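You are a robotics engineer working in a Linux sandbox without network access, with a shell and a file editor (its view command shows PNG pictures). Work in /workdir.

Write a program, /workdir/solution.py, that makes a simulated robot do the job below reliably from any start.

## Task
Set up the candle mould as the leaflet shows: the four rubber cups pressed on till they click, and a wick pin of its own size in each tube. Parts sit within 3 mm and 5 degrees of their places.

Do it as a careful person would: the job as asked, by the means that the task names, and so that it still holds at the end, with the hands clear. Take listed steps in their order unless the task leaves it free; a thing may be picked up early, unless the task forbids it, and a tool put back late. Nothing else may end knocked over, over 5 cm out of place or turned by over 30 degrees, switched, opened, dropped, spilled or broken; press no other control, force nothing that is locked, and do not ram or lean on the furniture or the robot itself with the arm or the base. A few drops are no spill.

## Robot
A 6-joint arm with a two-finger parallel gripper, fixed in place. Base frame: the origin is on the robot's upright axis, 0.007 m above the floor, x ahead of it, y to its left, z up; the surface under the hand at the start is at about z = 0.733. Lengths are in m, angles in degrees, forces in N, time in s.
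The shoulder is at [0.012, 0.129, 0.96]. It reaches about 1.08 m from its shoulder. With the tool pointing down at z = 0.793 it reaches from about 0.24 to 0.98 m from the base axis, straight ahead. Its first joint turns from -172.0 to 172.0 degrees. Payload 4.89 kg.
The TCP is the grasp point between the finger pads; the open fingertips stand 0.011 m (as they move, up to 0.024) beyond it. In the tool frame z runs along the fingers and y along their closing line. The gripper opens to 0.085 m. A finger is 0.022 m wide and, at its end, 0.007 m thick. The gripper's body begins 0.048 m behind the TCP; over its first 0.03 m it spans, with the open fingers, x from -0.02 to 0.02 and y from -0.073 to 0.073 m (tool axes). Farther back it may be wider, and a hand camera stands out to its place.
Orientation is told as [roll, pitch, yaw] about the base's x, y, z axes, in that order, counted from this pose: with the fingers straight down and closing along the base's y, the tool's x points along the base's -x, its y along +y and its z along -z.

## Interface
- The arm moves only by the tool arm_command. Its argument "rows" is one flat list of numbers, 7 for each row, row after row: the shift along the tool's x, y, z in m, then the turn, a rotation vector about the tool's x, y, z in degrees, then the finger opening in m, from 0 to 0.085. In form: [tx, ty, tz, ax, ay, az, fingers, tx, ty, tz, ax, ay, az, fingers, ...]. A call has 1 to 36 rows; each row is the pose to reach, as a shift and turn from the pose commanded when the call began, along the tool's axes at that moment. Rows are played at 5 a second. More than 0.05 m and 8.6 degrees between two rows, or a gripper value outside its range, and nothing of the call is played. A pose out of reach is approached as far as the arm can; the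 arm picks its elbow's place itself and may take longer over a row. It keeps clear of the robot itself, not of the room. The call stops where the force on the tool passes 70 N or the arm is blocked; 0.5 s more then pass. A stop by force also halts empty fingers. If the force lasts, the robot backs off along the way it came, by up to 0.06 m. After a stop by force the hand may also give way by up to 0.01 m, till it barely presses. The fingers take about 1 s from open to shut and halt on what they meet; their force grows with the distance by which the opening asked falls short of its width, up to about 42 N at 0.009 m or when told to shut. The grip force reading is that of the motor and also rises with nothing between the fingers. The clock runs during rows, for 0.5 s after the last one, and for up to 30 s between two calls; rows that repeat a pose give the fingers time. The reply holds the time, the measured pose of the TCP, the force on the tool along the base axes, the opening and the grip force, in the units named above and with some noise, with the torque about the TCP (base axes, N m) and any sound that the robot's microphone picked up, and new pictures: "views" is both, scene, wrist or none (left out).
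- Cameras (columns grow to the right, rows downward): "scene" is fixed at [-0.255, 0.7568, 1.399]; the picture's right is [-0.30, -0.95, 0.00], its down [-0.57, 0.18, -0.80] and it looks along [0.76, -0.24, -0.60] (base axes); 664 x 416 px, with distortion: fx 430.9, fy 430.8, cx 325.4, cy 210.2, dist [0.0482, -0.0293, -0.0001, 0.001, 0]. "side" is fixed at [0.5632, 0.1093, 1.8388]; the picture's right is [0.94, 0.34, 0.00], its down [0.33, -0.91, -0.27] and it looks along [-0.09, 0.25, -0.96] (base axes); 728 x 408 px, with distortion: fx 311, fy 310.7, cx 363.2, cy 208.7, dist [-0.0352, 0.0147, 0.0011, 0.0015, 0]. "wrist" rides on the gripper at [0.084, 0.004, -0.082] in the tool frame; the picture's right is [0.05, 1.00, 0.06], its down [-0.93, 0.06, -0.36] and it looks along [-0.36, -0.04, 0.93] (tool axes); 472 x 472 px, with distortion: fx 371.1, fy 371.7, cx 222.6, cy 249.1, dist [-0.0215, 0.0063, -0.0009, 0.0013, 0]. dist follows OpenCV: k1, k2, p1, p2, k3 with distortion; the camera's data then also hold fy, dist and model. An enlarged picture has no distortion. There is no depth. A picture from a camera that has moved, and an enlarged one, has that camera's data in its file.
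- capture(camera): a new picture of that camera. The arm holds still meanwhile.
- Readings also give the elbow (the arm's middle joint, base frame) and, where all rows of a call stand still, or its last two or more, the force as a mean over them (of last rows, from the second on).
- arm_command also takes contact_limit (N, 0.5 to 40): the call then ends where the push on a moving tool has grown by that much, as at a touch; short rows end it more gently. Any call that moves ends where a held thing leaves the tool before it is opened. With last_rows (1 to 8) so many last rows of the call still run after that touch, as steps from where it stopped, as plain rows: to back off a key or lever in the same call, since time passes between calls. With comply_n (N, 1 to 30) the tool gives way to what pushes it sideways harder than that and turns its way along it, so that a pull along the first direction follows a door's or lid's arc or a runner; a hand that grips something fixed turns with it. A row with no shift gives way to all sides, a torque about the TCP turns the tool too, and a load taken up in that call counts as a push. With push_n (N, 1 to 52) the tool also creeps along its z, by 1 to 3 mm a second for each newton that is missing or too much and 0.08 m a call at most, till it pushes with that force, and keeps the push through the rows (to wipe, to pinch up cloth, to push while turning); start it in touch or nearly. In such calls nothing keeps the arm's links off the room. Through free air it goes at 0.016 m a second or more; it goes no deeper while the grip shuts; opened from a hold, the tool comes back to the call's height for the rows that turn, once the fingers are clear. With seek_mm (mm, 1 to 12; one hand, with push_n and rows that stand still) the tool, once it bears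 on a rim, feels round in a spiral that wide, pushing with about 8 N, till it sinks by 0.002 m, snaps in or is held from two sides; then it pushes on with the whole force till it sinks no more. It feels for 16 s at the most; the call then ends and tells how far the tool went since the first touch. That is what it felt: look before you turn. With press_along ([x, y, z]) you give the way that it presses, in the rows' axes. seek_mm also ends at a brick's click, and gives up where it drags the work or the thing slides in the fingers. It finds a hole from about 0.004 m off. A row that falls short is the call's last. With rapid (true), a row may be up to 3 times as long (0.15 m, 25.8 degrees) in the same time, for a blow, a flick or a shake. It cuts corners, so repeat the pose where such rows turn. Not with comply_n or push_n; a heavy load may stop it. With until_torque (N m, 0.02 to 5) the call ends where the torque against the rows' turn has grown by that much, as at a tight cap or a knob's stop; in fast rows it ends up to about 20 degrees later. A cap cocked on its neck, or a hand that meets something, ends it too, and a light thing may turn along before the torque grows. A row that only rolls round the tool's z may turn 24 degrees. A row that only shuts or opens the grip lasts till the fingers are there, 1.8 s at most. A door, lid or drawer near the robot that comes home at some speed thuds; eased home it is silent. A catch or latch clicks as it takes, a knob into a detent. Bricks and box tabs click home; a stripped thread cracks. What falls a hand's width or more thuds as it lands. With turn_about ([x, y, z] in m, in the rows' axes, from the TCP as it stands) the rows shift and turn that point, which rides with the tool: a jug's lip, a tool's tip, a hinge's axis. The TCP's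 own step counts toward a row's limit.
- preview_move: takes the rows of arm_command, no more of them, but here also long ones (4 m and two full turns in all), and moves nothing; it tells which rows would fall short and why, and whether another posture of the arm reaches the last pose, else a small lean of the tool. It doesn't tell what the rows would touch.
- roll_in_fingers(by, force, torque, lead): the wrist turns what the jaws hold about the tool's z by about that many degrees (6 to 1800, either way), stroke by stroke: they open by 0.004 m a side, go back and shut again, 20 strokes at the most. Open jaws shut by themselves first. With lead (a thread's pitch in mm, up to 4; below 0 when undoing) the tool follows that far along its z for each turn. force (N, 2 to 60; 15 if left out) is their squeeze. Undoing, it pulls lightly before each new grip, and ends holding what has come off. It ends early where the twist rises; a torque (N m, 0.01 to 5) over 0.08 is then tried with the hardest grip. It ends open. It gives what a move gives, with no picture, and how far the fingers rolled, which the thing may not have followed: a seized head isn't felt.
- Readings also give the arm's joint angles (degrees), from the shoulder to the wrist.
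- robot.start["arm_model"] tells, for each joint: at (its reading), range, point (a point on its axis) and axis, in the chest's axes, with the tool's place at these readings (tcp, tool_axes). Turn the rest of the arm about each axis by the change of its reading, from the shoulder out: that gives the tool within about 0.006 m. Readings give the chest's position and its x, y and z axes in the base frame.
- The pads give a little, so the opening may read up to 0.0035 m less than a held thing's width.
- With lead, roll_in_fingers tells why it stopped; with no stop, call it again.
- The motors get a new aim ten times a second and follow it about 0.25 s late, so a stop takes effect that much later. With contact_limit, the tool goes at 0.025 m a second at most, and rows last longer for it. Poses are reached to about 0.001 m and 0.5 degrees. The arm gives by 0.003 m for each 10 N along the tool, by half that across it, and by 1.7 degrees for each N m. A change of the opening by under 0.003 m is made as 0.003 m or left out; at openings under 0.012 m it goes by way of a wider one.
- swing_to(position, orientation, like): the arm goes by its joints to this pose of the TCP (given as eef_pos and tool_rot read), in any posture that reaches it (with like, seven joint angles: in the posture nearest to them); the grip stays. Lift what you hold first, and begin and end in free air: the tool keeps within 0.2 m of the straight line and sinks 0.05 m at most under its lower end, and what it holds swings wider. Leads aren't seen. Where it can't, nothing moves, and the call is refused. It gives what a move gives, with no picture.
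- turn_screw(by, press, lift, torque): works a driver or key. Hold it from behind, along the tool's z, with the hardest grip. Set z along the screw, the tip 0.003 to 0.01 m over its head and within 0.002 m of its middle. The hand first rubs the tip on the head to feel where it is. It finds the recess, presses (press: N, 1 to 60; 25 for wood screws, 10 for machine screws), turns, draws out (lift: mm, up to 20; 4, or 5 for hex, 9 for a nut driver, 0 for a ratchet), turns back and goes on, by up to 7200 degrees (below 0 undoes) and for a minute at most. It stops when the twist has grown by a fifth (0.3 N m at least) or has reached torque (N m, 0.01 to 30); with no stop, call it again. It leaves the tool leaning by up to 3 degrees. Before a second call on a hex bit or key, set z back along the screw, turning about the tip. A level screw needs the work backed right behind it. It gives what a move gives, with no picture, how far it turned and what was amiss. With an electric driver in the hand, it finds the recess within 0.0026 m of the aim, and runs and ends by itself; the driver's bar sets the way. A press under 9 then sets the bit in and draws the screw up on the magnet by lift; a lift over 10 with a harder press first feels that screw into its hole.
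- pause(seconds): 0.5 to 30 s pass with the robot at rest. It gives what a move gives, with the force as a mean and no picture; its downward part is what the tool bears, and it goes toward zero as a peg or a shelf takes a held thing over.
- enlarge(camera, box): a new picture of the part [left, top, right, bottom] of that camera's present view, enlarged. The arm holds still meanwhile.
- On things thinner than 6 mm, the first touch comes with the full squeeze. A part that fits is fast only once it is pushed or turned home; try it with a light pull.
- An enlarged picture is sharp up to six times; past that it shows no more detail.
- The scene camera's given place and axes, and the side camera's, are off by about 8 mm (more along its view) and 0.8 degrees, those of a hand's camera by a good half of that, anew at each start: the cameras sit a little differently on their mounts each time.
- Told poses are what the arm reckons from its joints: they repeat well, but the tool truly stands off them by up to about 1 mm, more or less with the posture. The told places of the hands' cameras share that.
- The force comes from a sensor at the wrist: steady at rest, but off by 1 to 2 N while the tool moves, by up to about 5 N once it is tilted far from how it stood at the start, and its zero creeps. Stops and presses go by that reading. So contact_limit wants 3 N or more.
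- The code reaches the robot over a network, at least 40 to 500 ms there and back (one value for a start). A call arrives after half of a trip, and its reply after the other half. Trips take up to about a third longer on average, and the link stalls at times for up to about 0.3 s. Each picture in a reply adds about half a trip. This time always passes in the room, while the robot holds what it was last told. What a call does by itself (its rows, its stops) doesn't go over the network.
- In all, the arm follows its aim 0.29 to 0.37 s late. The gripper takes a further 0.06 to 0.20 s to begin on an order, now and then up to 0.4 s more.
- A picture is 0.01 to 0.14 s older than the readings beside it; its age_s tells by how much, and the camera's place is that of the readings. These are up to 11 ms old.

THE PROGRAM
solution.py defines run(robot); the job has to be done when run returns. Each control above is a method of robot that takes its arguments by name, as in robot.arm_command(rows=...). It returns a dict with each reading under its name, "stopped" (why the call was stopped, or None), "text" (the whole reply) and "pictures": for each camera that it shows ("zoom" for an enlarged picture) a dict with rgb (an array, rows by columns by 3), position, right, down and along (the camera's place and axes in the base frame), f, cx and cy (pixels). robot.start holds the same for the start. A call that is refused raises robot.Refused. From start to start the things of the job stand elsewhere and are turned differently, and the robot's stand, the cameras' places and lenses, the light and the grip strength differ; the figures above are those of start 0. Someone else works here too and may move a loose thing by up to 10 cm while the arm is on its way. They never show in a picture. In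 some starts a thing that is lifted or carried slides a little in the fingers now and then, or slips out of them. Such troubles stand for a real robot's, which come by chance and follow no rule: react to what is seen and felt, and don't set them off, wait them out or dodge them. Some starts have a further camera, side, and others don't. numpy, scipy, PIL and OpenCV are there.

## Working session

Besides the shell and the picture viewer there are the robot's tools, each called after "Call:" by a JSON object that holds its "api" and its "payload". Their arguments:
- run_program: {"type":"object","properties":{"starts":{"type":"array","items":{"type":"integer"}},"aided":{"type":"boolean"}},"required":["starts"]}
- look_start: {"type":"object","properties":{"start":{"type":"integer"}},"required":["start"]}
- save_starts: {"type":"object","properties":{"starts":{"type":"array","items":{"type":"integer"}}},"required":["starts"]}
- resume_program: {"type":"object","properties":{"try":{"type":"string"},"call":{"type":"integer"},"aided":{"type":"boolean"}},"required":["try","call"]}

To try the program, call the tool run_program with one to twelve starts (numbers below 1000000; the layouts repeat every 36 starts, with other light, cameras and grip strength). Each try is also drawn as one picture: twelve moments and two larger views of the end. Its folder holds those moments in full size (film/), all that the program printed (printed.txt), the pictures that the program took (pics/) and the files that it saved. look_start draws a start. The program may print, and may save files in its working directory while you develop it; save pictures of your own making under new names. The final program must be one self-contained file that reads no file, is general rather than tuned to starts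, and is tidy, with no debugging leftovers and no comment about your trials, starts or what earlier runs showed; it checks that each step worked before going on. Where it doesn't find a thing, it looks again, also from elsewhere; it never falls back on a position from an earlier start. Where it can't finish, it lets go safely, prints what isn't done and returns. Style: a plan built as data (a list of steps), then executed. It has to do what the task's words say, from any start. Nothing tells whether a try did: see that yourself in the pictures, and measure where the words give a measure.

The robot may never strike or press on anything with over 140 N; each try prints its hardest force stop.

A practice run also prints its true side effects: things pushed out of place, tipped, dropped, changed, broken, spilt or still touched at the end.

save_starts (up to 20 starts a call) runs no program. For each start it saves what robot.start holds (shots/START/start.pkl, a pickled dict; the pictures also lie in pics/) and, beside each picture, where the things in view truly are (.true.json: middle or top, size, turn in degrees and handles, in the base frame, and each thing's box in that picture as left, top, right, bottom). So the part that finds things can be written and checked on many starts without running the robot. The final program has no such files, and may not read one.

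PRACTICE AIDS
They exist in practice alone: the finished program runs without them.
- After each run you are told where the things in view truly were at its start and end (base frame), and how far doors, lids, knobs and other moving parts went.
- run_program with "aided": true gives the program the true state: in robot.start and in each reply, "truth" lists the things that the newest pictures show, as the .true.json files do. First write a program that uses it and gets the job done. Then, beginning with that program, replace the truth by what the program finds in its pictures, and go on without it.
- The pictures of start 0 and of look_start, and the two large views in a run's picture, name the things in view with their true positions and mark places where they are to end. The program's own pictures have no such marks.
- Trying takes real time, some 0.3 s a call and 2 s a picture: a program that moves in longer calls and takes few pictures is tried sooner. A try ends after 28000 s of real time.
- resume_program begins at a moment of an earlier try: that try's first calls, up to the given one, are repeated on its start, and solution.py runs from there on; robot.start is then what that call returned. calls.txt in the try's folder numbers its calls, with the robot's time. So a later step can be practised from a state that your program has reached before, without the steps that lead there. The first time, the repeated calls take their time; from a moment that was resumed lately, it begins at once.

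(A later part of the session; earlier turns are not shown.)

```bash
cd /workdir && cat parts/10_geometry.py parts/20_kit.py parts/30_views.py
```

```text
"""Sets up the candle mould: cups, uprights, rail, tubes and wick pins, in the leaflet's order.

The wrist camera finds each thing by matching the edges of a drawing of it. The base's studs gauge
the kit's size, the table's height and the camera's mount. Each part is then looked at closely, taken,
put down and taken anew if it lies badly, lined up by eye, lowered by feel, and looked at again in its
seat. The steps are listed in PLAN, at the end of the file.
"""

from collections import Counter
from contextlib import suppress
from dataclasses import dataclass
from functools import lru_cache
from itertools import combinations, product
from typing import Callable, NamedTuple

import cv2
import numpy as np
from scipy.optimize import least_squares
from scipy.spatial import cKDTree
from scipy.spatial.transform import Rotation

MM = 0.001
X, Y, Z = np.eye(3)


# ---------------------------------------------------------------- geometry

def unit(v):
    return v / np.maximum(np.linalg.norm(v, axis=-1, keepdims=True), 1e-12)


def turn(axis, degrees):
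    """Rotation matrix about a unit axis; an array of angles gives a stack of them."""
    return Rotation.from_rotvec(np.multiply.outer(np.radians(degrees), axis)).as_matrix()


def pose(rotation=np.eye(3), place=(0, 0, 0)):
    """Homogeneous transform; stacks of rotations or places give a stack."""
    stack = np.broadcast_shapes(np.shape(rotation)[:-2], np.shape(place)[:-1])
    T = np.zeros(stack + (4, 4))
    T[..., :3, :3], T[..., :3, 3], T[..., 3, 3] = rotation, place, 1
    return T


def inverse(T):
    back = np.swapaxes(T[..., :3, :3], -1, -2)
    return pose(back, -(back @ T[..., :3, 3:])[..., 0])


def apply(T, points):
    return np.asarray(points) @ T[:3, :3].T + T[:3, 3]


def shifted(T, by):
    return pose(T[..., :3, :3], T[..., :3, 3] + by)


def turned(T, rotation, about):
    return pose(rotation, about - rotation @ about) @ T


def frame(z, x_hint=X):
    """Axes with the given z, and x as near to the hint as can be."""
    z = unit(np.asarray(z, float))
    y = np.cross(z, x_hint)
    y = unit(y if np.linalg.norm(y) > 1e-6 else np.cross(z, np.roll(x_hint, 1)))
    return np.column_stack([np.cross(y, z), y, z])


def rotation_vector(R):
    return Rotation.from_matrix(R).as_rotvec(degrees=True)


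def angle_between(a, b):
    return np.degrees(np.arccos(np.clip(np.sum(unit(a) * unit(b), axis=-1), -1, 1)))


def bearing(v):
    return np.degrees(np.arctan2(v[..., 1], v[..., 0]))


def spaced(a, b, step):
    return np.linspace(a, b, int(np.ceil(np.linalg.norm(np.subtract(b, a)) / step + 0.013)) + 1)


class Shape:
    """A body made of boxes and turned profiles. It is drawn in mm and kept in m.

    It has convex solids (to tell what hides what), weighted edge samples (to match
    with pictures) and a skin of points (to keep the hand clear of it).
    """

    SIDES = 12

    def __init__(self, scale=1.0, step=2.0):
        self.mm, self.step = scale * MM, step
        self.planes = np.zeros((0, self.SIDES + 2, 4))
        self.creases = np.zeros((0, 7))
        self.flanks = np.zeros((0, 6))
        self.skin = np.zeros((0, 3))

    def _add_solid(self, normals, offsets, skin):
        planes = np.column_stack([normals, np.multiply(offsets, self.mm)])
        self.planes = np.concatenate([self.planes, np.resize(planes, (1, self.SIDES + 2, 4))])
        self.skin = np.vstack([self.skin, skin * self.mm])
        self.middle = (self.skin.min(0) + self.skin.max(0)) / 2
        self.radius = np.linalg.norm(self.skin - self.middle, axis=1).max()

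    def _add_crease(self, points, tangents, weight):
        if weight:
            rows = np.column_stack([points * self.mm, unit(tangents), np.full(len(points), weight)])
            self.creases = np.vstack([self.creases, rows])

    def line(self, a, b, weight=1.0):
        marks = spaced(a, b, self.step)
        self._add_crease((marks[1:] + marks[:-1]) / 2, np.diff(marks, axis=0), weight)

    def rectangle(self, xs, ys, z, weight=1.0):
        for k in range(2):
            self.line((xs[0], ys[k], z), (xs[1], ys[k], z), weight)
            self.line((xs[k], ys[0], z), (xs[k], ys[1], z), weight)

    @staticmethod
    def _spokes(count):
        return turn(Z, np.arange(count) * 360 / count)[:, :, 0]

    def ring(self, radius, z, weight=1.0, at=(0, 0)):
        out = self._spokes(max(10, int(2 * np.pi * radius / self.step)))
        self._add_crease(out * radius + (*at, z), np.cross(Z, out), weight)

    def box(self, xs, ys, zs, top=0.0, sides=0.0, foot=0.0):
        """A solid box; top, sides and foot weigh how well those edges show."""
        low, high = np.sort([xs, ys, zs], axis=1).T
        grid = np.array(list(product(*(spaced(a, b, 4.0) for a, b in zip(low, high)))))
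        outside = np.any(np.isclose(grid, low) | np.isclose(grid, high), axis=1)
        self._add_solid(np.vstack([np.eye(3), -np.eye(3)]), np.r_[high, -low], grid[outside])
        self.rectangle(xs, ys, zs[1], top)
        self.rectangle(xs, ys, zs[0], foot)
        for x, y in product(xs, ys):
            self.line((x, y, zs[0]), (x, y, zs[1]), sides)

    def lathe(self, profile, at=(0, 0), weight=1.0):
        """A turned solid from (radius, height, weight of the ring there), bottom to top."""
        for radius, z, ring_weight in profile:
            self.ring(radius, z, ring_weight, at)
        for (r0, z0, _), (r1, z1, _) in zip(profile, profile[1:]):
            if z1 <= z0:
                continue
            slope, inset = (r1 - r0) / (z1 - z0), np.cos(np.pi / self.SIDES)
            length = np.hypot(1, slope * inset)
            normals = np.vstack([(self._spokes(self.SIDES) - slope * inset * Z) / length, Z, -Z])
            offsets = np.r_[[(r0 - slope * z0) * inset / length] * self.SIDES, z1, -z0]
            skin = [self._spokes(4 * int(0.55 * r + 1)) * r + (*at, z)
                    for r, z in spaced((r0, z0), (r1, z1), 4.0)]
            self._add_solid(normals, offsets + normals[:, :2] @ at, np.vstack(skin))
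            marks = spaced((r0, z0), (r1, z1), self.step) * self.mm
            rows = [(at[0] * self.mm, at[1] * self.mm, z, r, slope, weight)
                    for r, z in (marks[1:] + marks[:-1]) / 2]
            self.flanks = np.vstack([self.flanks, rows])

    def flatten(self, share):
        """Squashes what is drawn so far along y."""
        self.planes[..., 1] /= share
        self.creases[:, [1, 4]] *= share
        self.flanks = self.flanks[:0]

    def hides(self, points, eye, grow):
        """Which of the points the body, grown by a margin, hides from the eye."""
        normals, offsets = self.planes[..., :3].reshape(-1, 3), self.planes[..., 3].ravel() + grow
        along = points @ normals.T
        slope = (eye @ normals.T - along).reshape(len(points), *self.planes.shape[:2])
        slope[np.abs(slope) < 1e-12] = 1e-12
        cut = (offsets - along).reshape(slope.shape) / slope
        enter = np.where(slope < 0, cut, 0).max(-1)
        leave = np.where(slope > 0, cut, 1).min(-1)
        return np.any(enter < leave, axis=1)

    def distance(self, points):
        """Distance of the points from the body, a little short at corners; negative inside."""
        gaps = points @ self.planes[..., :3].reshape(-1, 3).T - self.planes[..., 3].ravel()
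        return gaps.reshape(len(points), *self.planes.shape[:2]).max(-1).min(-1)

    def outline(self, eye):
        """Rows of (point, tangent, weight) for the edges that an eye at this place sees."""
        centres, (radius, slope, weight) = self.flanks[:, :3], self.flanks[:, 3:].T
        to_eye = eye - centres
        toward = unit(to_eye * (1, 1, 0))
        cosine = (radius + slope * to_eye[:, 2]) / np.maximum(np.hypot(*to_eye[:, :2].T), 1e-9)
        sine = np.sqrt(np.maximum(1 - cosine ** 2, 0))
        rows = [self.creases]
        for side in (-1, 1):
            out = toward * cosine[:, None] + np.cross(Z, toward) * side * sine[:, None]
            limb = [centres + out * radius[:, None], unit(Z + out * slope[:, None]), weight]
            rows.append(np.column_stack(limb)[sine > 0.2])
        rows = np.vstack(rows)
        return rows[~self.hides(rows[:, :3], eye, -0.15 * MM)]


# ---------------------------------------------------------------- the kit and the hand

STUDS = (-81, -29, 29, 81)
SOCKETS = (-122, 122)
RACK_HOLES = (-104, -35.6, 32.6, 101)
BORE = {"slim": 10.3, "stout": 15.3}
ROUND = ("cup", "tube", "pin")
OPEN = 0.085


def draw_socket(shape, x, inner, outer, zs):
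    for side in (-1, 1):
        shape.box((x + side * inner[0], x + side * outer[0]), (-outer[1], outer[1]), zs)
        shape.box((x - outer[0], x + outer[0]), (side * inner[1], side * outer[1]), zs)
    for (a, b), z, weight in ((inner, zs[1], 1), (outer, zs[1], 1), (outer, zs[0], 0.3)):
        shape.rectangle((x - a, x + a), (-b, b), z, weight)


def draw_base(shape):
    shape.box((-139.4, 139.4), (-44.6, 44.6), (0, 11.7), top=0.3, foot=0.1)
    for x in SOCKETS:
        draw_socket(shape, x, (7.6, 25.55), (11.7, 29.5), (11.7, 32))
    shape.step = 1.2
    for x in STUDS:
        shape.lathe([(3.6, 11.7, 0.3), (3.6, 16.9, 1), (3, 18.65, 1)], at=(x, 0))


def draw_cup(shape, state=None):
    shape.lathe([(11, 0, 1), (11, 16, 1)])
    shape.ring(8.4, 16)
    shape.ring(4.6, 0)
    if state == "squeezed":
        shape.flatten(0.75)


def draw_upright(shape):
    shape.box((-24.8, 24.8), (-6.8, 6.8), (0, 90), sides=1, foot=1)
    shape.box((-11.9, 11.9), (-6.9, 6.9), (90, 108), top=0.3, sides=1)
    shape.box((-10, 10), (-6.9, 6.9), (108, 110), top=1)
    for side in (-1, 1):
        shape.rectangle((side * 11.9, side * 24.8), (-6.8, 6.8), 90)


def draw_rail(shape):
    shape.box((-140, 140), (-26, 26), (0, 12), top=1, sides=1, foot=1)
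    shape.step = 2.5
    for x in SOCKETS:
        shape.rectangle((x - 7.6, x + 7.6), (-12.6, 12.6), 12)
    for x, size in zip(STUDS, ("slim", "stout", "stout", "slim")):
        shape.ring(BORE[size] + 1.5, 12, at=(x, 0))


def draw_tube(shape, size):
    body, collar, neck = BORE[size] + np.array([0.7, 4.7, 1.5])
    shape.lathe([(3, 0, 1), (body, 28, 0), (body, 92, 0.3), (collar, 92, 1), (collar, 95, 1),
                 (neck, 95, 0.3), (neck, 112, 1)])
    shape.ring(BORE[size], 112)


def draw_pin(shape, size):
    lead, plug, disc = BORE[size] + np.array([-3, -1, 1.7])
    shape.lathe([(1.5, 0, 0.1), (1.5, 33, 0), (lead, 33, 1), (plug, 36, 0), (plug, 40, 0.3), (disc, 40, 1),
                 (disc, 43, 1), (6, 43, 0.3), (6, 59, 0.5), (4, 61, 1)])


def draw_rack(shape):
    shape.box((-142, 142), (-80, 80), (0, 8), top=1, foot=0.3)
    shape.box((-132, 132), (26, 76), (8, 48.5), top=1, sides=1, foot=0.3)
    shape.box((-132, 132), (-59.5, -29.5), (8, 42), top=1, sides=1, foot=0.3)
    for x, radius in zip(RACK_HOLES, (12, 12, 17, 17)):
        shape.ring(radius, 48.5, at=(x, 51))
        shape.ring(2.4, 42, 0.5, at=(x, -44.5))


def draw_tray(shape):
    shape.box((-139, 139), (-110, 110), (0, 8))
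    corners = (-139, 50), (-139, -110), (139, -110), (139, 50)
    for (a, b), (z, weight) in product(zip(corners, corners[1:]), ((8, 1), (0, 0.3))):
        shape.line((*a, z), (*b, z), weight)
    for x in (-70, 70):
        draw_socket(shape, x, (26, 8), (30, 12), (8, 24))
        shape.box((x, x * 9 / 7), (50, 105), (8, 16))


def draw_leaflet(shape):
    shape.box((-210, 210), (-13, 297), (0, 2))
    shape.line((-210, 0, 2), (210, 0, 2))
    for x in (-210, 210):
        shape.line((x, 0, 2), (x, 130, 2), 2)


def draw_pads(shape):
    """The edges of the wide open finger pads that the wrist camera sees, in the tool frame."""
    for inner, outer in ((-42.7, -49.35), (42.7, 49.35)):
        for x, y in ((11, inner), (11, outer), (-11, inner)):
            shape.line((x, y, -24), (x, y, 3.4))
        shape.line((-6, inner, 11.4), (6, inner, 11.4))
        shape.line((-11, inner, -26.1), (11, inner, -26.1))
        shape.line((11, inner, -26.1), (11, outer, -26.1))
        shape.box((-11, 11), (inner, outer), (-26.1, 11.4))


DRAWINGS = {"base": (draw_base, 4), "rail": (draw_rail, 4), "rack": (draw_rack, 4), "tray": (draw_tray, 4),
            "upright": (draw_upright, 2), "cup": (draw_cup, 1.5), "tube": (draw_tube, 2), "pin": (draw_pin, 1.5),
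            "leaflet": (draw_leaflet, 6), "pads": (draw_pads, 1.5)}


@lru_cache(maxsize=64)
def model(kind, scale):
    """The shape of a kind of thing, such as "cup" or "slim pin", standing on its origin."""
    *size, family = kind.split()
    draw, step = DRAWINGS[family]
    shape = Shape(scale, step)
    draw(shape, *size)
    return shape


@dataclass
class Kit:
    """What all things share: their size against the drawings, the table's height and the look of grey."""
    scale: float
    level: float
    grey: np.ndarray = None


@dataclass(eq=False)
class Thing:
    kind: str
    pose: np.ndarray
    kit: Kit

    @property
    def family(self):
        return self.kind.split()[-1]

    @property
    def shape(self):
        return model(self.kind, 1 if self.kind in ("leaflet", "pads") else round(self.kit.scale, 4))

    @property
    def large(self):
        return self.shape.radius > 0.1

    @property
    def middle(self):
        return apply(self.pose, self.shape.middle)

    @property
    def skin(self):
        return apply(self.pose, self.shape.skin)

    @property
    def axis(self):
        return self.pose[:3, 2]

    def at(self, T):
        return Thing(self.kind, T, self.kit)

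    def distance(self, points):
        return self.shape.distance(apply(inverse(self.pose), points))

    def point(self, x, y, z):
        """Where a point of the drawing (mm) is in the base frame."""
        return apply(self.pose, np.multiply((x, y, z), self.shape.mm))


# A finger as boxes (mm): half the width, the thickness, and from where to where behind the tip.
FINGER = ((11, 7, 0, 38), (7.5, 13.7, 6, 40), (13, 22, 39, 46), (15, 30, 44, 62), (15, 38, 62, 78))
# Behind the fingers (mm, tool frame): the linkage, the barrel, the plug, the camera and its bracket.
BODY = (((-19, 19), (-70, 70), (-105, -55)), ((-39, 39), (-39, 39), (-190, -103)), ((-54, -29), (-17, 17), (-126, -84)),
        ((62, 105), (-22, 22), (-123, -80)), ((38, 64), (-8, 8), (-126, -106)))


def tip_reach(opening):
    """How far the fingertips stand beyond the TCP; they swing forward as they shut."""
    return np.sqrt(0.0575 ** 2 - (opening / 2 - 0.0055) ** 2) - 0.033


@lru_cache(maxsize=None)
def hand_shape(opening):
    shape, half, tip = Shape(), opening / 2 / MM, tip_reach(opening) / MM
    for side in (-1, 1):
        for width, thickness, start, end in FINGER:
            shape.box((-width, width), (side * half, side * (half + thickness)), (tip - end, tip - start))
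    shape.box((-19, 19), (-half, half), (-56, -50))
    return shape


@lru_cache(maxsize=None)
def hand_body():
    """Points on the gripper's body and on its camera, in the tool frame."""
    shape = Shape(scale=3)
    for box in BODY:
        shape.box(*np.divide(box, 3))
    return shape.skin


# ---------------------------------------------------------------- pictures

def sample(image, pixels):
    """Bilinear values of an image at an array of (column, row)."""
    flat = np.asarray(pixels, np.float32).reshape(-1, 2)
    count = len(flat)
    sheet = np.zeros((count // 1024 + 1, 1024, 2), np.float32)
    sheet.reshape(-1, 2)[:count] = flat
    values = cv2.remap(image, sheet, None, cv2.INTER_LINEAR, borderMode=cv2.BORDER_REPLICATE)
    return values.reshape(-1, *image.shape[2:])[:count].reshape(pixels.shape[:-1] + image.shape[2:])


def stitch(tiles):
    """Joins enlarged pictures from one place: the picture, its focal length and its centre."""
    f = np.mean([tile["f"] for tile in tiles])
    centres = [np.array([tile["cx"], tile["cy"]]) for tile in tiles]
    if len(tiles) == 1:
        return tiles[0]["rgb"], f, centres[0]
    low = np.min([-c / t["f"] for t, c in zip(tiles, centres)], axis=0) * f + 3
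    high = np.max([(t["rgb"].shape[1::-1] - c) / t["f"] for t, c in zip(tiles, centres)], axis=0) * f - 3
    size = tuple(int(n) for n in high - low)
    total, weights = 0, 1e-9
    for tile, centre in zip(tiles, centres):
        zoom = f / tile["f"]
        warp = np.column_stack([np.eye(2) * zoom, -low - centre * zoom])
        fade = np.outer(*(np.bartlett(n) + 1e-3 for n in tile["rgb"].shape[:2])).astype(np.float32)
        fade = cv2.warpAffine(fade, warp, size)[..., None]
        total = total + fade * cv2.warpAffine(tile["rgb"], warp, size, borderMode=cv2.BORDER_REPLICATE)
        weights = weights + fade
    return np.round(total / weights).astype(np.uint8), f, -low


def camera_pose(picture):
    axes = np.column_stack([picture["right"], picture["down"], picture["along"]])
    return pose(Rotation.from_matrix(axes).as_matrix(), picture["position"])


@dataclass
class Mount:
    """The wrist camera's told pose on the tool, and the correction to it."""
    told: np.ndarray
    fix: np.ndarray

    @property
    def true(self):
        return self.told @ self.fix


class View:
    """A picture from the wrist camera, with the pose and opening that the hand had."""

    def __init__(self, tiles, mount, opening):
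        self.rgb, self.f, self.centre = stitch(tiles)
        self.told, self.mount, self.opening = camera_pose(tiles[-1]), mount, opening
        self._tones = {}

    @property
    def camera(self):
        return self.told @ self.mount.fix

    @property
    def tool(self):
        return self.told @ inverse(self.mount.told)

    def project(self, points):
        """Pixels and depths of points in the base frame."""
        local = apply(inverse(self.camera), points)
        depth = np.maximum(local[..., 2], 0.01)
        return local[..., :2] * (self.f / depth[..., None]) + self.centre, depth

    def on_level(self, pixels, height):
        """Where the rays through these pixels meet a level plane."""
        camera = self.camera
        flat = (pixels - self.centre) / self.f
        rays = flat @ camera[:3, :2].T + camera[:3, 2]
        return camera[:3, 3] + rays * (height - camera[2, 3]) / np.minimum(rays[..., 2:], -0.05)

    def frames(self, pixels, border=2):
        limit = np.array(self.rgb.shape[1::-1]) - 1 - border
        return np.all((pixels >= border) & (pixels <= limit), axis=-1)

    def shows(self, points, others=()):
        """Which points lie in the picture, hidden neither by the fingers nor by the other things."""
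        bodies = [(hand_shape(round(self.opening, 3)), self.tool)] + [(o.shape, o.pose) for o in others]
        return self.frames(self.project(points)[0]) & in_sight(points, self.camera[:3, 3], bodies)

    def tones(self, blur, pixels):
        """The blurred picture's colours at some pixels, lifted so that noise in the dark has little contrast."""
        if blur not in self._tones:
            self._tones[blur] = cv2.GaussianBlur(self.rgb.astype(np.uint16) * 256, (0, 0), blur)
        return sample(self._tones[blur], pixels) / np.float32(256) + 40


def in_sight(points, eye, bodies, margin=0.4 * MM):
    """Which points none of the bodies, given as (shape, pose), hides from the eye."""
    seen = np.ones(len(points), bool)
    rays = unit(points - eye)
    for shape, T in bodies:
        to_body = apply(T, shape.middle) - eye
        miss = to_body @ to_body - (rays @ to_body) ** 2
        near = seen & (miss < (shape.radius + 2 * MM) ** 2)
        if near.any():
            back = inverse(T)
            seen[near] = ~shape.hides(apply(back, points[near]), apply(back, eye), margin)
    return seen


class EdgeMatch:
    """A thing's edges in one view, each with the picture's nearest steps of colour."""

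    TAPS = 12
    CLEAR_STEP = 0.05
    NOISE = 0.5 * MM

    def __init__(self, view, thing, others, reach, offset=np.zeros(3)):
        self.view, self.thing = view, thing
        edges = thing.shape.outline(apply(inverse(thing.pose), view.camera[:3, 3]))
        points = apply(thing.pose, edges[:, :3])
        edges = edges[view.frames(view.project(points)[0]) if thing.kind == "pads" else
                      view.shows(points, [other for other in others if other is not thing])]
        points = apply(thing.pose, edges[:, :3]) + offset
        pixels, depth = view.project(points)
        ahead = view.project(points + edges[:, 3:6] @ thing.pose[:3, :3].T * MM)[0] - pixels
        self.points = edges[:, :3] / thing.shape.mm
        self.pixel_size = view.project(thing.middle)[1] / view.f
        self.weight = edges[:, 6] * np.linalg.norm(ahead, axis=1) * depth / view.f / MM
        self.origin, along = pixels, unit(ahead)
        self.normal = along[:, ::-1] * (-1, 1)
        stride = max(0.6, reach / self.pixel_size / self.TAPS)
        taps = np.arange(-self.TAPS - 2, self.TAPS + 3) * stride
        probe = pixels[:, None] + taps[:, None] * self.normal[:, None]
        blur = 0.7 if stride < 1.4 else 1.5 if stride < 3 else 3
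        aside = max(1.2, 0.4 * MM / self.pixel_size) * along[:, None]
        self._find_steps(sum(view.tones(blur, probe + k * aside) for k in (-1, 0, 1)) / 3, stride)

    def _find_steps(self, profile, stride):
        change = profile[:, 2:] - profile[:, :-2]
        step = np.linalg.norm(change, axis=-1)
        contrast = np.linalg.norm(change / profile[:, 1:-1], axis=-1)[:, 1:-1]
        before, here, after = step[:, :-2], step[:, 1:-1], step[:, 2:]
        peaks = np.where((here > before) & (here >= after), contrast, 0)
        fine = np.clip((after - before) / np.maximum(4 * here - 2 * before - 2 * after, 1e-9), -0.5, 0.5)
        best = np.argsort(-peaks, axis=1)[:, :4]
        self.steps = (best - self.TAPS + np.take_along_axis(fine, best, 1)) * stride * self.pixel_size
        peaks = np.take_along_axis(peaks, best, 1) ** 2
        self.clarity = peaks / (peaks + self.CLEAR_STEP ** 2)

    def compare(self, tolerance, offset=np.zeros(3)):
        """The edge points, their misses (m) from the likeliest steps, and how far those are trusted."""
        points = apply(self.thing.pose, self.points * self.thing.shape.mm) + offset
        moved = np.sum((self.view.project(points)[0] - self.origin) * self.normal, axis=1)
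        misses = self.steps - (moved * self.pixel_size)[:, None]
        trust = self.clarity / (1 + (misses / max(tolerance, 1.2 * self.pixel_size)) ** 2) ** 2
        pick = np.arange(len(points)), trust.argmax(1)
        return points, misses[pick], trust[pick]

    def directions(self, points):
        """For each edge point, how its miss shrinks with a shift of the point."""
        camera = self.view.camera
        local = apply(inverse(camera), points)
        inward = -np.sum(self.normal * local[:, :2], axis=1) / local[:, 2]
        gain = self.view.f * self.pixel_size / local[:, 2:]
        return np.column_stack([self.normal, inward]) * gain @ camera[:3, :3].T

    def equations(self, tolerance, pivot=np.eye(4), offset=np.zeros(3)):
        """Rows, weights and misses for changes of the mount, the scale, the thing's pose and the view's place."""
        points, misses, trust = self.compare(tolerance, offset)
        push, camera = self.directions(points), self.view.camera
        local, sideways = apply(inverse(camera), points), push @ camera[:3, :3]
        rows = np.column_stack([-sideways, -np.cross(local, sideways),
                                np.sum(push * (points - self.thing.pose[:3, 3]), axis=1),
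                                push @ pivot[:3, :3], np.cross(points - pivot[:3, 3], push) @ pivot[:3, :3], push])
        return rows, trust * self.weight / (self.NOISE ** 2 + self.pixel_size ** 2), misses


def agreement(thing, views, others=(), rivals=()):
    """The share of the thing's visible edges that the views bear out, and how many are visible.

    Edges that lie on the image of a rival don't count for it.
    """
    found = visible = 1e-9
    for view in views:
        match = EdgeMatch(view, thing, others, 1.5 * MM)
        offset = np.zeros(3)
        for tolerance in (1.2 * MM, 0.8 * MM, 0.6 * MM):
            points, misses, trust = match.compare(tolerance, offset)
            rows = match.directions(points)
            pull = rows.T * trust * match.weight
            offset += np.linalg.solve(pull @ rows + 2 * np.eye(3), pull @ misses - 2 * offset)
        points, _, trust = match.compare(0.6 * MM, offset)
        eye = view.camera[:3, 3]
        own = in_sight(2 * points - eye, eye, [(rival.shape, rival.pose) for rival in rivals], 2 * MM)
        found += trust * own @ match.weight
        visible += match.weight.sum()
    return found / (visible + 5), visible


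POSTURE_ERROR = 0.35 * MM
ENOUGH_EDGES = 40


def fit(things, views, others, reaches, slack, pivot=None, kit=None):
    """Moves the things, as one body, till their edges lie on those in the views.

    reaches: how far (mm) edges are sought, round by round. slack: how far the pose may be off, in mm
    and degrees along and about the pivot's axes. The arm's reckoning differs a little between
    postures, so each view but the last may shift. With a kit, its scale and the camera's mount are
    fitted as well, with the open finger pads as a gauge.
    """
    mount = views[0].mount
    pivot = pose(place=things[0].middle) if pivot is None else pivot
    common = np.r_[4 * MM, 4 * MM, 8 * MM, [0.008] * 3, 0.03] if kit else np.full(7, 1e-9)
    spread = np.r_[common, np.multiply(slack[:3], MM), np.radians(slack[3:]), [POSTURE_ERROR] * 3 * len(views)]
    if not kit:
        spread[-3:] = 1e-9
    total = np.zeros(len(spread))
    offsets = total[13:].reshape(-1, 3)
    for reach in np.multiply(reaches, MM):
        matches = [(j, EdgeMatch(view, thing, others, reach, offsets[j]))
                   for thing in things for j, view in enumerate(views)]
        pads = [EdgeMatch(view, Thing("pads", view.tool, kit), (), reach) for view in views[-3:] if kit]
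        for tolerance in reach * np.array([0.9, 0.7, 0.5, 0.4]):
            stiffness, pull = np.eye(len(spread)), -total / spread
            terms = [(np.r_[:13, 13 + 3 * j:16 + 3 * j], *match.equations(tolerance, pivot, offsets[j]))
                     for j, match in matches]
            for columns, rows, weights, misses in terms + [(np.r_[:6], *m.equations(tolerance)) for m in pads]:
                rows = rows[:, :len(columns)] * spread[columns]
                stiffness[np.ix_(columns, columns)] += rows.T * weights @ rows
                pull[columns] += rows.T * weights @ misses
            change = np.linalg.solve(stiffness, pull) * spread
            total += change
            move = pivot @ pose(Rotation.from_rotvec(change[10:13]).as_matrix(), change[7:10]) @ inverse(pivot)
            for thing in things:
                thing.pose = move @ thing.pose
            if kit:
                mount.fix = mount.fix @ pose(Rotation.from_rotvec(change[3:6]).as_matrix(), change[:3])
                kit.scale *= 1 + change[6]


def best_fit(thing, starts, views, others, reaches, slack, pivot=None):
    """Fits a thing from further starting poses as long as the views bear out none of them very well."""
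    others = [other for other in others if other is not thing]
    best = agreement(thing, views, others)[0]
    for start in starts:
        if best > 0.7:
            break
        guess = thing.at(start)
        fit([guess], views, others, reaches, slack, pivot)
        share, visible = agreement(guess, views, others)
        if share > max(best + 0.04, 0.55) and visible > ENOUGH_EDGES:
            best, thing.pose = share, guess.pose
```

```bash
cd /workdir && cat parts/40_arm.py parts/50_room.py parts/70_bench.py
```

```text
# ---------------------------------------------------------------- the arm

FINGERS_DOWN = np.diag([-1.0, 1.0, -1.0])


class Kinematics:
    """The arm in the posture that it starts in: elbow up, wrist unflipped."""

    FULL = 0.994

    def __init__(self, start):
        arm, chest = start["arm_model"], np.array(start["chest position"])
        points, axes = np.array(arm["point"]) + chest, np.array(arm["axis"])
        self.origin = np.r_[points[0, :2], points[1, 2]]
        self.upper_arm = np.linalg.norm(np.cross(points[3] - points[1], axes[1]))
        self.forearm = np.linalg.norm(np.cross(points[4] - points[3], axes[1]))
        self.aside = (points[6] - points[0]) @ axes[1]
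        self.wrist = abs((points[6] - points[5]) @ axes[5])
        self.hand = (np.array(arm["tcp"]) + chest - points[5]) @ axes[6]

    def solve(self, T):
        """For tool poses: the wrist's (pitch, yaw, roll), the arm's stretch, and points along its far end."""
        x, z = T[..., :3, 0], T[..., :3, 2]
        centre = T[..., :3, 3] - self.hand * z - self.origin
        radius = np.maximum(np.linalg.norm(centre[..., :2], axis=-1), abs(self.aside))
        swing = np.arctan2(centre[..., 1], centre[..., 0]) - np.arcsin(self.aside / radius)
        ahead = np.multiply.outer(np.cos(swing), X) + np.multiply.outer(np.sin(swing), Y)
        left = np.cross(Z, ahead)
        pitch = np.arctan2(-np.sum(z * ahead, -1), -z[..., 2])
        yaw = np.arccos(np.clip(np.sum(z * left, -1), -1, 1))
        link = ahead * np.cos(pitch)[..., None] - Z * np.sin(pitch)[..., None]
        roll = np.arctan2(-np.sum(x * np.cross(z, link), -1), -np.sum(x * link, -1))
        knee = centre - self.wrist * link
        end = knee - self.aside * left
        stretch = np.linalg.norm(end, axis=-1) / (self.upper_arm + self.forearm)
        bend = self.upper_arm * np.sqrt(1 - np.minimum(stretch, 1) ** 2)
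        elbow = end / 2 + np.cross(unit(end), left) * bend[..., None]
        housings = np.stack([centre, knee, *(end + share * (elbow - end) for share in (0, 0.25, 0.5))], axis=-2)
        return np.degrees(np.stack([pitch, yaw, roll], axis=-1)), stretch, housings + self.origin

    def reaches(self, T):
        angles, stretch, _ = self.solve(T)
        return np.all(np.abs(angles - (0, 90, 0)) < (88, 54, 170), axis=-1) & (stretch > 0.36) & (stretch < self.FULL)

    def drawn_in(self, poses):
        """The poses, each moved toward the robot as far as it takes to come within reach."""
        for _ in range(60):
            excess = np.maximum(self.solve(poses)[1] - self.FULL, 0)
            if not excess.any():
                break
            inward = unit((self.origin - poses[..., :3, 3]) * (1, 1, 0))
            poses = shifted(poses, inward * (0.8 * excess + 0.2 * MM * (excess > 0))[..., None])
        return poses

    def tool_pose(self, places, angles):
        """Tool poses from places of the TCP and the wrist's angles."""
        (pitch, yaw, roll), out = np.transpose(angles), places - self.origin
        aside = self.aside + self.hand * np.cos(np.radians(yaw))
        swing = bearing(out) - np.degrees(np.arcsin(np.clip(aside / np.linalg.norm(out[..., :2], axis=-1), -1, 1)))
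        return pose(turn(Z, swing) @ turn(Y, pitch) @ turn(X, 90 - yaw) @ FINGERS_DOWN @ turn(Z, roll), places)

    def sweep(self, a, b):
        """Rows from one pose to another, in an arc round the robot and with the wrist turning evenly."""
        ends = np.array([a, b])
        out = ends[:, :3, 3] - self.origin
        ends = np.column_stack([np.hypot(*out[:, :2].T), bearing(out), out[:, 2], self.solve(ends)[0]])
        for count in range(2, 200):
            marks = np.linspace(*ends, count)
            places = turn(Z, marks[:, 1])[:, :, 0] * marks[:, :1] + Z * marks[:, 2:3] + self.origin
            poses = self.tool_pose(places, marks[:, 3:])
            if np.all(row_count(poses[:-1], poses[1:]) <= 1):
                break
        return poses[1:]


def row_count(a, b, stride=0.044):
    step = inverse(a) @ b
    turning = np.linalg.norm(rotation_vector(step[..., :3, :3]), axis=-1)
    return np.maximum(np.linalg.norm(step[..., :3, 3], axis=-1) / stride, turning / 7.8)


def straight(a, b, stride=0.044):
    """Rows along a straight line from one pose to another."""
    shares = np.linspace(0, 1, int(row_count(a, b, stride)) + 2)[1:, None]
    step = inverse(a) @ b
    spin = Rotation.from_rotvec(shares * rotation_vector(step[:3, :3]), degrees=True)
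    return a @ pose(spin.as_matrix(), shares * step[:3, 3])


class Arm:
    """Moves the tool and takes pictures with the wrist camera."""

    ROWS_PER_CALL = 22

    def __init__(self, robot):
        self.robot, self.reading, self.asked, self.clicked = robot, robot.start, OPEN, False
        self.kinematics = Kinematics(robot.start)
        self.lens = robot.start["pictures"]["wrist"]
        self.mount = Mount(inverse(self.tool) @ camera_pose(self.lens), pose())

    @property
    def tool(self):
        rotation = Rotation.from_euler("xyz", self.reading["tool_rot"], degrees=True).as_matrix()
        return pose(rotation @ FINGERS_DOWN, self.reading["eef_pos"])

    @property
    def opening(self):
        return self.reading["grip_width"]

    @property
    def force(self):
        return np.array(self.reading["force"])

    @property
    def touching(self):
        return np.linalg.norm(self.force) > 16

    @property
    def gripping(self):
        return self.reading["gripper_force"] > 4 and self.opening > self.asked + MM

    def play(self, poses, **options):
        """Sends the tool through the poses. Tells whether it got to the last one without a stop."""
        for first in range(0, len(poses), self.ROWS_PER_CALL):
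            batch = np.array(poses[first:first + self.ROWS_PER_CALL])
            steps = inverse(self.tool) @ batch
            rows = np.column_stack([steps[:, :3, 3], rotation_vector(steps[:, :3, :3]), [self.asked] * len(steps)])
            self.reading = self.robot.arm_command(rows=rows.ravel().tolist(), **options)
            self.clicked |= any(sound in str(self.reading.get("heard")) for sound in ("snap", "click"))
            if self.reading["stopped"] or row_count(self.tool, batch[-1]) > 0.15:
                return False
        return True

    def lower(self, goal, height):
        """Comes straight down to a pose from some height above it, or as far as to a touch."""
        above = shifted(goal, Z * height)
        return self.play([*straight(self.tool, above, 0.005), *straight(above, goal, 0.005), goal], contact_limit=4)

    def rise(self, height, stride, along=Z):
        goal = self.kinematics.drawn_in(shifted(self.tool, along * height))
        return any(self.play([*straight(self.tool, goal, stride), goal]) for _ in range(2))

    def press(self, force, seconds=0.6, **options):
        """Pushes straight down."""
        self.play([self.tool] * round(5 * seconds), push_n=force, press_along=(-self.tool[2, :3]).tolist(), **options)

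    def set_fingers(self, opening, wait=0):
        self.asked = float(np.clip(opening, 0, OPEN))
        self.reading = self.robot.arm_command(rows=([0.0] * 6 + [self.asked]) * (2 + round(5 * wait)))

    def _view(self, boxes):
        tiles = [self.robot.enlarge(camera="wrist", box=[int(round(n)) for n in box])["pictures"]["zoom"]
                 for box in boxes]
        return View(tiles, self.mount, self.opening)

    def look_wide(self, sharp=False):
        """The camera's whole view; a sharp one is joined from four enlarged quarters."""
        size = np.array(self.lens["rgb"].shape[1::-1])
        part = size // 2 + 8 if sharp else size
        corners = sorted(set(product(*zip((0, 0), size - part))))
        return self._view([(*corner, *(corner + part)) for corner in corners])

    def look_at(self, points, margin=0.012):
        """An enlarged view that holds the points."""
        size = np.array(self.lens["rgb"].shape[1::-1])
        local = apply(inverse(self.tool @ self.mount.true), points)
        depth = np.maximum(local[:, 2:], 0.02)
        low, high = (extreme((local[:, :2] + side * margin) / depth, axis=0) * self.lens["f"]
                     + (self.lens["cx"], self.lens["cy"]) for extreme, side in ((np.min, -1), (np.max, 1)))
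        low, high = np.clip([low, high], 0, size)
        half = int(np.clip((high - low).max() / 2, 40, size.min() / 2))
        middle = np.round(np.clip((low + high) / 2, half, size - half))
        return self._view([(*(middle - half), *(middle + half))])


# ---------------------------------------------------------------- room to move

class Room:
    """The free space over the table, for a hand that is to stay well away from some things."""

    def __init__(self, things, kinematics):
        self.things, self.kinematics, self.level = things, kinematics, things[0].kit.level
        self.exact = Relief(things, self.level, 0)
        self.near = Relief(things, self.level, 0.01, cell=0.003)
        self.far = Relief(things, self.level, 0.065, cell=0.01)

    def body_gap(self, poses, thinning=1):
        """How far the gripper's body, the camera, the wrist and the forearm stay above everything."""
        housings = self.kinematics.solve(poses)[2]
        arm = (housings[..., 2] - 0.07 - self.far.under(housings)).min(-1)
        return np.minimum(arm, self.near.clearance(poses, hand_body()[::thinning]))

    def gap(self, poses, openings, load=np.zeros((0, 3))):
        points = np.vstack([*(hand_shape(round(opening, 3)).skin[::3] for opening in openings), load[::2]])
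        return np.minimum(self.body_gap(poses), self.near.clearance(poses, points))

    def route(self, start, goal, openings, load):
        """Rows that rise, cross over as low as is safe, and come down to the goal; with a load, slowly."""
        routes = []
        for height in min(start[2, 3], goal[2, 3]) + np.arange(0, 0.32, 0.02):
            a, b = (shifted(T, Z * max(0, height - T[2, 3])) for T in (start, goal))
            legs = straight(start, a, 0.03), self.kinematics.sweep(a, b), straight(b, goal, 0.03)
            wanted = np.concatenate([[start], *legs])
            marks = self.kinematics.drawn_in(wanted)
            plumb = np.any([np.linalg.norm(marks[:, :2] - T[:2], axis=(1, 2)) <= 0.003 for T in (start, goal)], axis=0)
            between = [straight(marks[k], marks[k + 1], 0.015) for k in np.flatnonzero(~plumb[:-1] | ~plumb[1:])]
            gap = self.gap(np.concatenate(between), openings, load).min() if between else 1
            routes.append((min(gap, 0.015), -height, marks))
            if gap > 0.015:
                break
        marks = max(routes, key=lambda route: route[:2])[2]
        steps = [(p, q) for p, q in zip([start, *marks[1:]], marks[1:]) if row_count(p, q) > 1e-6]
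        return [T for p, q in steps for T in straight(p, q, 0.016 if len(load) else 0.048)]

    def vantage(self, arm, points, distance, earlier, ignore, best_side):
        """A tool pose from which the points are well in sight, and from another side than in earlier views."""
        target = (points.min(0) + points.max(0)) / 2
        sides = np.vstack([Z, *(turn(Z, np.arange(0, 360, 30)) @ turn(Y, tilt) @ Z for tilt in (15, 28, 42, 55))])
        bodies = [(thing.shape, thing.pose) for thing in self.things if thing is not ignore]
        probes = points[::len(points) // 40 + 1]
        costs = np.array([3 - 3 * in_sight(probes, target + distance * side, bodies).mean() for side in sides])
        costs += (angle_between(sides, best_side) / (50 if best_side is Z else 20)) ** 2
        for view in earlier:
            costs += 3 * np.exp(-(angle_between(sides, view.camera[:3, 3] - target) / 28) ** 2)
        above_fingers = turn(Z, np.arange(0, 360, 20)) @ turn(X, -6)
        axes = np.array([frame(-side) for side in sides])[:, None] @ above_fingers
        ranges = distance * np.array([1, 1.25, 1.6, 2.1])
        cameras = pose(axes, (target + np.multiply.outer(ranges, sides))[:, :, None])
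        poses = cameras @ inverse(arm.mount.true)
        angles, stretch, _ = self.kinematics.solve(poses)
        costs = costs[:, None] + 2.5 * np.log(ranges)[:, None, None] + 20 * np.maximum(stretch - 0.96, 0)
        costs += np.sum(np.abs(angles - self.kinematics.solve(arm.tool)[0]), axis=-1) / 400
        for view in earlier:
            costs += 0.6 * np.exp(-((angles[..., 2] - self.kinematics.solve(view.tool)[0][2]) / 50) ** 2)
        usable = self.kinematics.reaches(poses)
        poses = poses[usable][np.argsort(costs[usable])]
        for batch in np.array_split(poses, len(poses) // 60 + 1):
            clear = batch[self.gap(batch, spaced(arm.opening, OPEN, 0.04)) > 0.02]
            if len(clear):
                return clear[0]
        return None


# ---------------------------------------------------------------- keeping track of the table

class Setback(Exception):
    """Something did not go as it should."""


class DeadEnd(Exception):
    """A step has failed too often to go on."""


TABLE_LEVEL, OVERHANG = 0.733, 0.05
HOLDERS = ("rack", "tray")
PARTS = ["cup"] * 4 + ["upright", "stout tube", "slim tube", "stout pin", "slim pin"] * 2
# Shifts of a long part (along it, sideways, up) that leave many of its edges on edges or shadows.
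LOOKALIKES = MM * np.vstack([0 * X, *(np.outer((-1, 1), by) for by in (7 * X, 3 * Y, 4 * Z, 14 * X, 8 * Y, 21 * X))])


def sector(middle, half_angle, near, far):
    def inside(points):
        reach = np.linalg.norm(points[:, :2], axis=1)
        return (near < reach) & (reach < far) & (angle_between(points[:, :2], middle[:2]) < half_angle)
    return inside


def circle(middle, radius):
    return lambda points: np.linalg.norm((points - middle)[:, :2], axis=1) < radius


def rectangle_round(outline, margin):
    middle, size, angle = cv2.minAreaRect(outline)
    axes, half = turn(Z, angle)[:2, :2], np.divide(size, 2) + margin
    return lambda points: np.all(np.abs((points[:, :2] - middle) @ axes) < half, axis=1)


def borne_out(thing, views, others):
    return agreement(thing, views, others)[0] > 0.45


def in_doubt(thing, views, others):
    """Whether the views show enough of a thing's place to tell, and don't bear the thing out."""
    share, visible = agreement(thing, views, others)
    return share < 0.42 and visible > ENOUGH_EDGES


def belied(thing, views, others):
    """Whether the views show a thing's place well, and not the thing."""
    share, visible = agreement(thing, views, others)
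    return share < 0.22 and visible > (300 if thing.large else 120)


def settle(thing, views, others, reach):
    """Fits a thing that rests somewhere; one that is nearly upright is taken to be so."""
    if not thing.large or thing.kind == "rail":
        fit([thing], views, others, (reach, 3, 1.5, 1), (4, 4, 4, 6, 6, 6))
    if angle_between(thing.axis, Z) < (6 if thing.kind == "cup" else 1.5):
        thing.pose = turned(thing.pose, frame(Z, thing.pose[:3, 0]) @ thing.pose[:3, :3].T, thing.middle)
        rise = 0.1 if thing.large and thing.kind != "rail" else 2
        fit([thing], views, others, (reach if thing.large else 1.5, 1.5, 1), (3, 3, rise, 0.001, 0.001, 1))


class Bench:
    """What the robot knows of the things on the table. It looks for them and moves among them."""

    def __init__(self, arm):
        self.arm, self.things, self.mould, self.missing = arm, [], [], []
        self.kit = self.tabletop = self.held = self.in_hand = None

    def others(self, *things):
        return [other for other in self.things if other not in things]

    def room(self):
        return Room(self.others(self.held), self.arm.kinematics)

    def travel(self, goal):
        """Crosses over to a tool pose. Tells whether it got there."""
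        load = apply(self.in_hand, self.held.shape.skin) if self.held else np.zeros((0, 3))
        rows = self.room().route(self.arm.tool, goal, (self.arm.opening, self.arm.asked), load)
        return self.arm.play([*rows, goal])

    def go(self, goal, slack=0):
        """Goes to a tool pose in free air, or to within some rows of it."""
        if not (self.travel(goal) or row_count(self.arm.tool, goal) <= slack) or self.arm.touching:
            self.arm.rise(0.02, 0.01)
            raise Setback("the arm was stopped on its way")

    def look_round(self, points, count, distance, wide=False, ignore=None, best_side=Z):
        """Views of some points from several sides."""
        views = []
        for _ in range(count):
            vantage = self.room().vantage(self.arm, points, distance, views, ignore, best_side)
            if vantage is None:
                raise Setback("there is no place to look from")
            self.go(vantage, slack=1)
            if wide and self.arm.asked < OPEN:
                self.arm.set_fingers(OPEN)
            views.append(self.arm.look_wide(sharp=True) if wide else self.arm.look_at(points, 0.04))
        return views

    def scan(self, middle, reach=0.73, half_angle=45):
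        """Views from high above, along an arc round the robot."""
        arm, views = self.arm, []
        station = pose(turn(Y, -10) @ FINGERS_DOWN @ turn(Z, 90), (reach, 0, TABLE_LEVEL + 0.48))
        way = 1 if bearing(arm.tool[:3, 3]) < bearing(middle) else -1
        for angle in bearing(middle) + way * np.arange(-half_angle, half_angle + 1, 15):
            goal = pose(turn(Z, angle)) @ station
            raised = arm.kinematics.drawn_in(shifted(arm.tool, Z * (goal[2, 3] - arm.tool[2, 3])))
            if self.things:
                self.go(goal, slack=1)
            elif not arm.play([*straight(arm.tool, raised), *arm.kinematics.sweep(raised, goal), goal]):
                raise Setback("the arm was stopped while looking over the table")
            if arm.asked < OPEN:
                arm.set_fingers(OPEN)
            views.append(arm.look_wide(sharp=True))
        return views

    def new(self, *kinds):
        return [Thing(kind, pose(), self.kit) for kind in kinds]

    def find_base(self):
        """Finds the base and the leaflet behind it, and gauges the kit and the camera. Gives the views."""
        overseer = camera_pose(self.arm.robot.start["pictures"]["scene"])
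        middle = overseer[:3, 3] + overseer[:3, 2] * (TABLE_LEVEL - overseer[2, 3]) / overseer[2, 2]
        for reach, half_angle in ((0.73, 45), (0.7, 60), (0.6, 90)):
            views = self.scan(middle, reach, half_angle)
            base = gauge_base(views, TABLE_LEVEL)
            if base is None:
                continue
            self.kit, middle = base.kit, base.middle
            self.things = [base, *search(self.new("leaflet"), views, [base], sector(middle, 35, 0.95, 1.3))]
            close = self.look_round(base.skin, 3, 0.34, wide=True, ignore=base)
            base = gauge_base(views + close, TABLE_LEVEL)
            if all(borne_out(base, [view], ()) for view in close):
                self.kit, self.things[0], self.mould = base.kit, base, [base]
                return views + close
        raise Setback("the base wasn't found")

    def find_holder(self, holder):
        """Looks at the rack or the tray from two sides, and for it round its last known place. Gives the views."""
        views, others = self.look_round(holder.skin, 2, 0.42, wide=True, ignore=holder), self.others(holder)
        rivals = [holder, *search([holder], views, others, circle(holder.middle, 0.16))]
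        for rival in rivals:
            settle(rival, views, others, 5)
        holder.pose = max(rivals, key=lambda rival: np.prod(agreement(rival, views, others))).pose
        return views

    def survey(self):
        """Finds the base, the holders and the parts."""
        views = self.find_base()
        middle = self.mould[0].middle
        for kind in ("rail", *HOLDERS):
            for reach in (None, 0.64):
                views += self.scan(middle, reach, 60) if reach else []
                found = search(self.new(kind), views, self.things, sector(middle, 60 if reach else 45, 0.55, 1.08))
                if found:
                    break
            else:
                raise Setback(f"the {kind} wasn't found")
            self.things += found
        for holder in self.things[-2:]:
            views += self.find_holder(holder)
        self.tabletop, self.missing = table_outline(views, self.things), self.new(*PARTS)
        self.look_for_missing(views)
        if self.missing:
            self.look_everywhere()
        return True

    def miss(self, thing):
        self.things.remove(thing)
        self.missing.append(thing)

    def search_table(self, wanted, views, area, disproved):
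        """Searches an area of the table. A few things are sought thoroughly, and also where they jut over its edge."""
        thorough = len(wanted) < 4
        table = rectangle_round(self.tabletop, OVERHANG * thorough)
        return search(wanted, views, self.things, lambda points: area(points) & table(points), 0, thorough, disproved)

    def look_for_missing(self, views, area=circle(np.zeros(3), 1.2)):
        """Takes in the missing things that the views show. A doubtful find is first looked at closely."""
        disproved = []
        for large in (True, False):
            for _ in range(3):
                wanted = [thing for thing in self.missing if thing.large == large]
                found = self.search_table(wanted, views, area, disproved) if wanted else {}
                self.things += found
                for thing in found:
                    self.missing.remove(next(other for other in self.missing if other.kind == thing.kind))
                doubtful = {thing: thing.at(thing.pose) for thing, merit in found.items() if merit < SURE}
                false = [thing for thing in doubtful if not self.inspect(thing)]
                for thing in false:
                    self.miss(thing)
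                    disproved.append(doubtful[thing])
                if not false:
                    break

    def lose(self, thing):
        """Looks round the last known place of a thing that isn't there, for it and for what else has gone."""
        self.miss(thing)
        place = np.r_[thing.middle[:2], self.kit.level + 0.02]
        views = self.look_round(place + 0.08 * turn(Z, np.arange(0, 360, 30)) @ X, 3, 0.42, wide=True)
        gone = [other for other in self.things if belied(other, views, self.things)]
        for other in gone:
            if other not in self.mould and other.kind != "leaflet":
                self.miss(other)
        if self.mould[0] in gone:
            self.find_mould()
        self.look_for_missing(views, circle(place, 0.3 if gone else 0.22))

    def look_everywhere(self):
        """Looks over the whole table, then closely round each large thing, till nothing is missing."""
        middle = self.mould[0].middle
        self.look_for_missing(self.scan(middle, 0.78, 45) + self.scan(middle, 0.6, 53))
        for thing in [thing for thing in self.things if thing.kind in ("base", *HOLDERS)]:
            if self.missing:
                self.look_for_missing(self.look_round(thing.skin, 4, 0.36, wide=True, ignore=thing))

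    def follow_mould(self, views, reach, about):
        """Fits the base with all that is on it, from farther off if need be. Tells whether the views bear it out."""
        slack = (3, 3, 0.5 if len(views) > 1 else 0.001, 0.001, 0.001, 1)
        best, found = 0.4, []
        for reaches in ((reach, 2, 1), (10, 5, 2, 1)):
            parts = [thing.at(thing.pose) for thing in self.mould]
            scene = parts + self.others(*self.mould)
            fit(parts, views, scene, reaches, slack, pose(place=about))
            shares, weights = np.transpose([agreement(part, views, scene) for part in parts])
            if (share := np.average(shares, weights=weights)) > best:
                best, found = share, parts
            if best > 0.6:
                break
        for thing, part in zip(self.mould, found):
            thing.pose = part.pose
        return bool(found)

    def find_mould(self):
        """Looks at the mould from two sides, and for it if it has been moved. Gives the views."""
        base = self.mould[0]
        for distance in (0.3, 0.45, 0.45):
            skin = np.vstack([thing.skin for thing in self.mould])
            views = self.look_round(skin, 2, distance, wide=True, ignore=base)
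            if self.follow_mould(views, 5, base.middle):
                return views
            top = next(thing for thing in reversed(self.mould) if thing.large)
            above = top.pose[2, 3] - base.pose[2, 3]
            for found in search([top], views, self.others(*self.mould), circle(base.middle, 0.16), above):
                move = nearest_spin(top, found.pose) @ inverse(top.pose)
                for thing in self.mould:
                    thing.pose = move @ thing.pose
        raise Setback("the mould is no longer where it was")

    def inspect(self, thing):
        """Looks at a thing and its neighbours from two sides. Gives the views, or None if it isn't there."""
        views = self.look_round(thing.skin, 2, 0.33 if thing.large else 0.24, wide=thing.large, ignore=thing)
        near = [other for other in self.others(thing) if other.distance([thing.middle]) < 0.05]
        if set(near) & set(self.mould):
            self.follow_mould(views, 3, thing.middle)
        for other in near:
            if other not in self.mould and other.kind != "leaflet":
                settle(other, views, self.things, 3)
        settle(thing, views, self.things, 6)
        if thing.family in ("upright", "tube"):
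            starts = shifted(thing.pose, LOOKALIKES @ [thing.axis, np.cross(Z, thing.axis), Z])
            best_fit(thing, starts, views, self.things, (3.5, 2, 1.5, 1), (3, 3, 3, 5, 5, 5))
        if thing.kind == "cup":
            self.find_mouth(thing, views)
        return views if all(borne_out(thing, [view], self.things) for view in views) else None

    def find_mouth(self, cup, views):
        """Settles which end of a cup is its mouth; at a cup that lies, it looks toward both ends."""
        if abs(cup.axis[2]) < 0.7 and borne_out(cup, views, self.things):
            views = [self.look_round(cup.skin, 1, 0.22, ignore=cup, best_side=Z + end * cup.axis)[0] for end in (-1, 1)]
        flipped = cup.at(turned(cup.pose, turn(cup.pose[:3, 0], 180), cup.middle))
        cup.pose = max(cup, flipped, key=lambda guess: agreement(guess, views, self.others(cup))[0]).pose

    def free_spots(self, thing, count):
        """Clear places for a thing, within easy reach and well away from the table's edge, the best first."""
        spots = np.array(list(product(np.arange(-1, 1, 0.015), repeat=2)))
        inside = np.array([cv2.pointPolygonTest(self.tabletop, spot, True) for spot in spots])
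        spots, inside = spots[inside > 0.05], inside[inside > 0.05]
        room = cKDTree(np.vstack([other.skin[::4, :2] for other in self.others(thing)])).query(spots)[0]
        costs = (np.maximum(0.12 - room, 0) / 0.025) ** 2 + (np.maximum(0.14 - inside, 0) / 0.04) ** 2
        costs += ((np.linalg.norm(spots, axis=1) - 0.72) / 0.13) ** 2
        costs += np.linalg.norm(spots - thing.middle[:2], axis=1) / 0.4
        chosen = []
        for _ in range(count):
            chosen.append(np.r_[spots[costs.argmin()], self.kit.level])
            costs[np.linalg.norm(spots - chosen[-1][:2], axis=1) < 0.12] = np.inf
        return chosen
```

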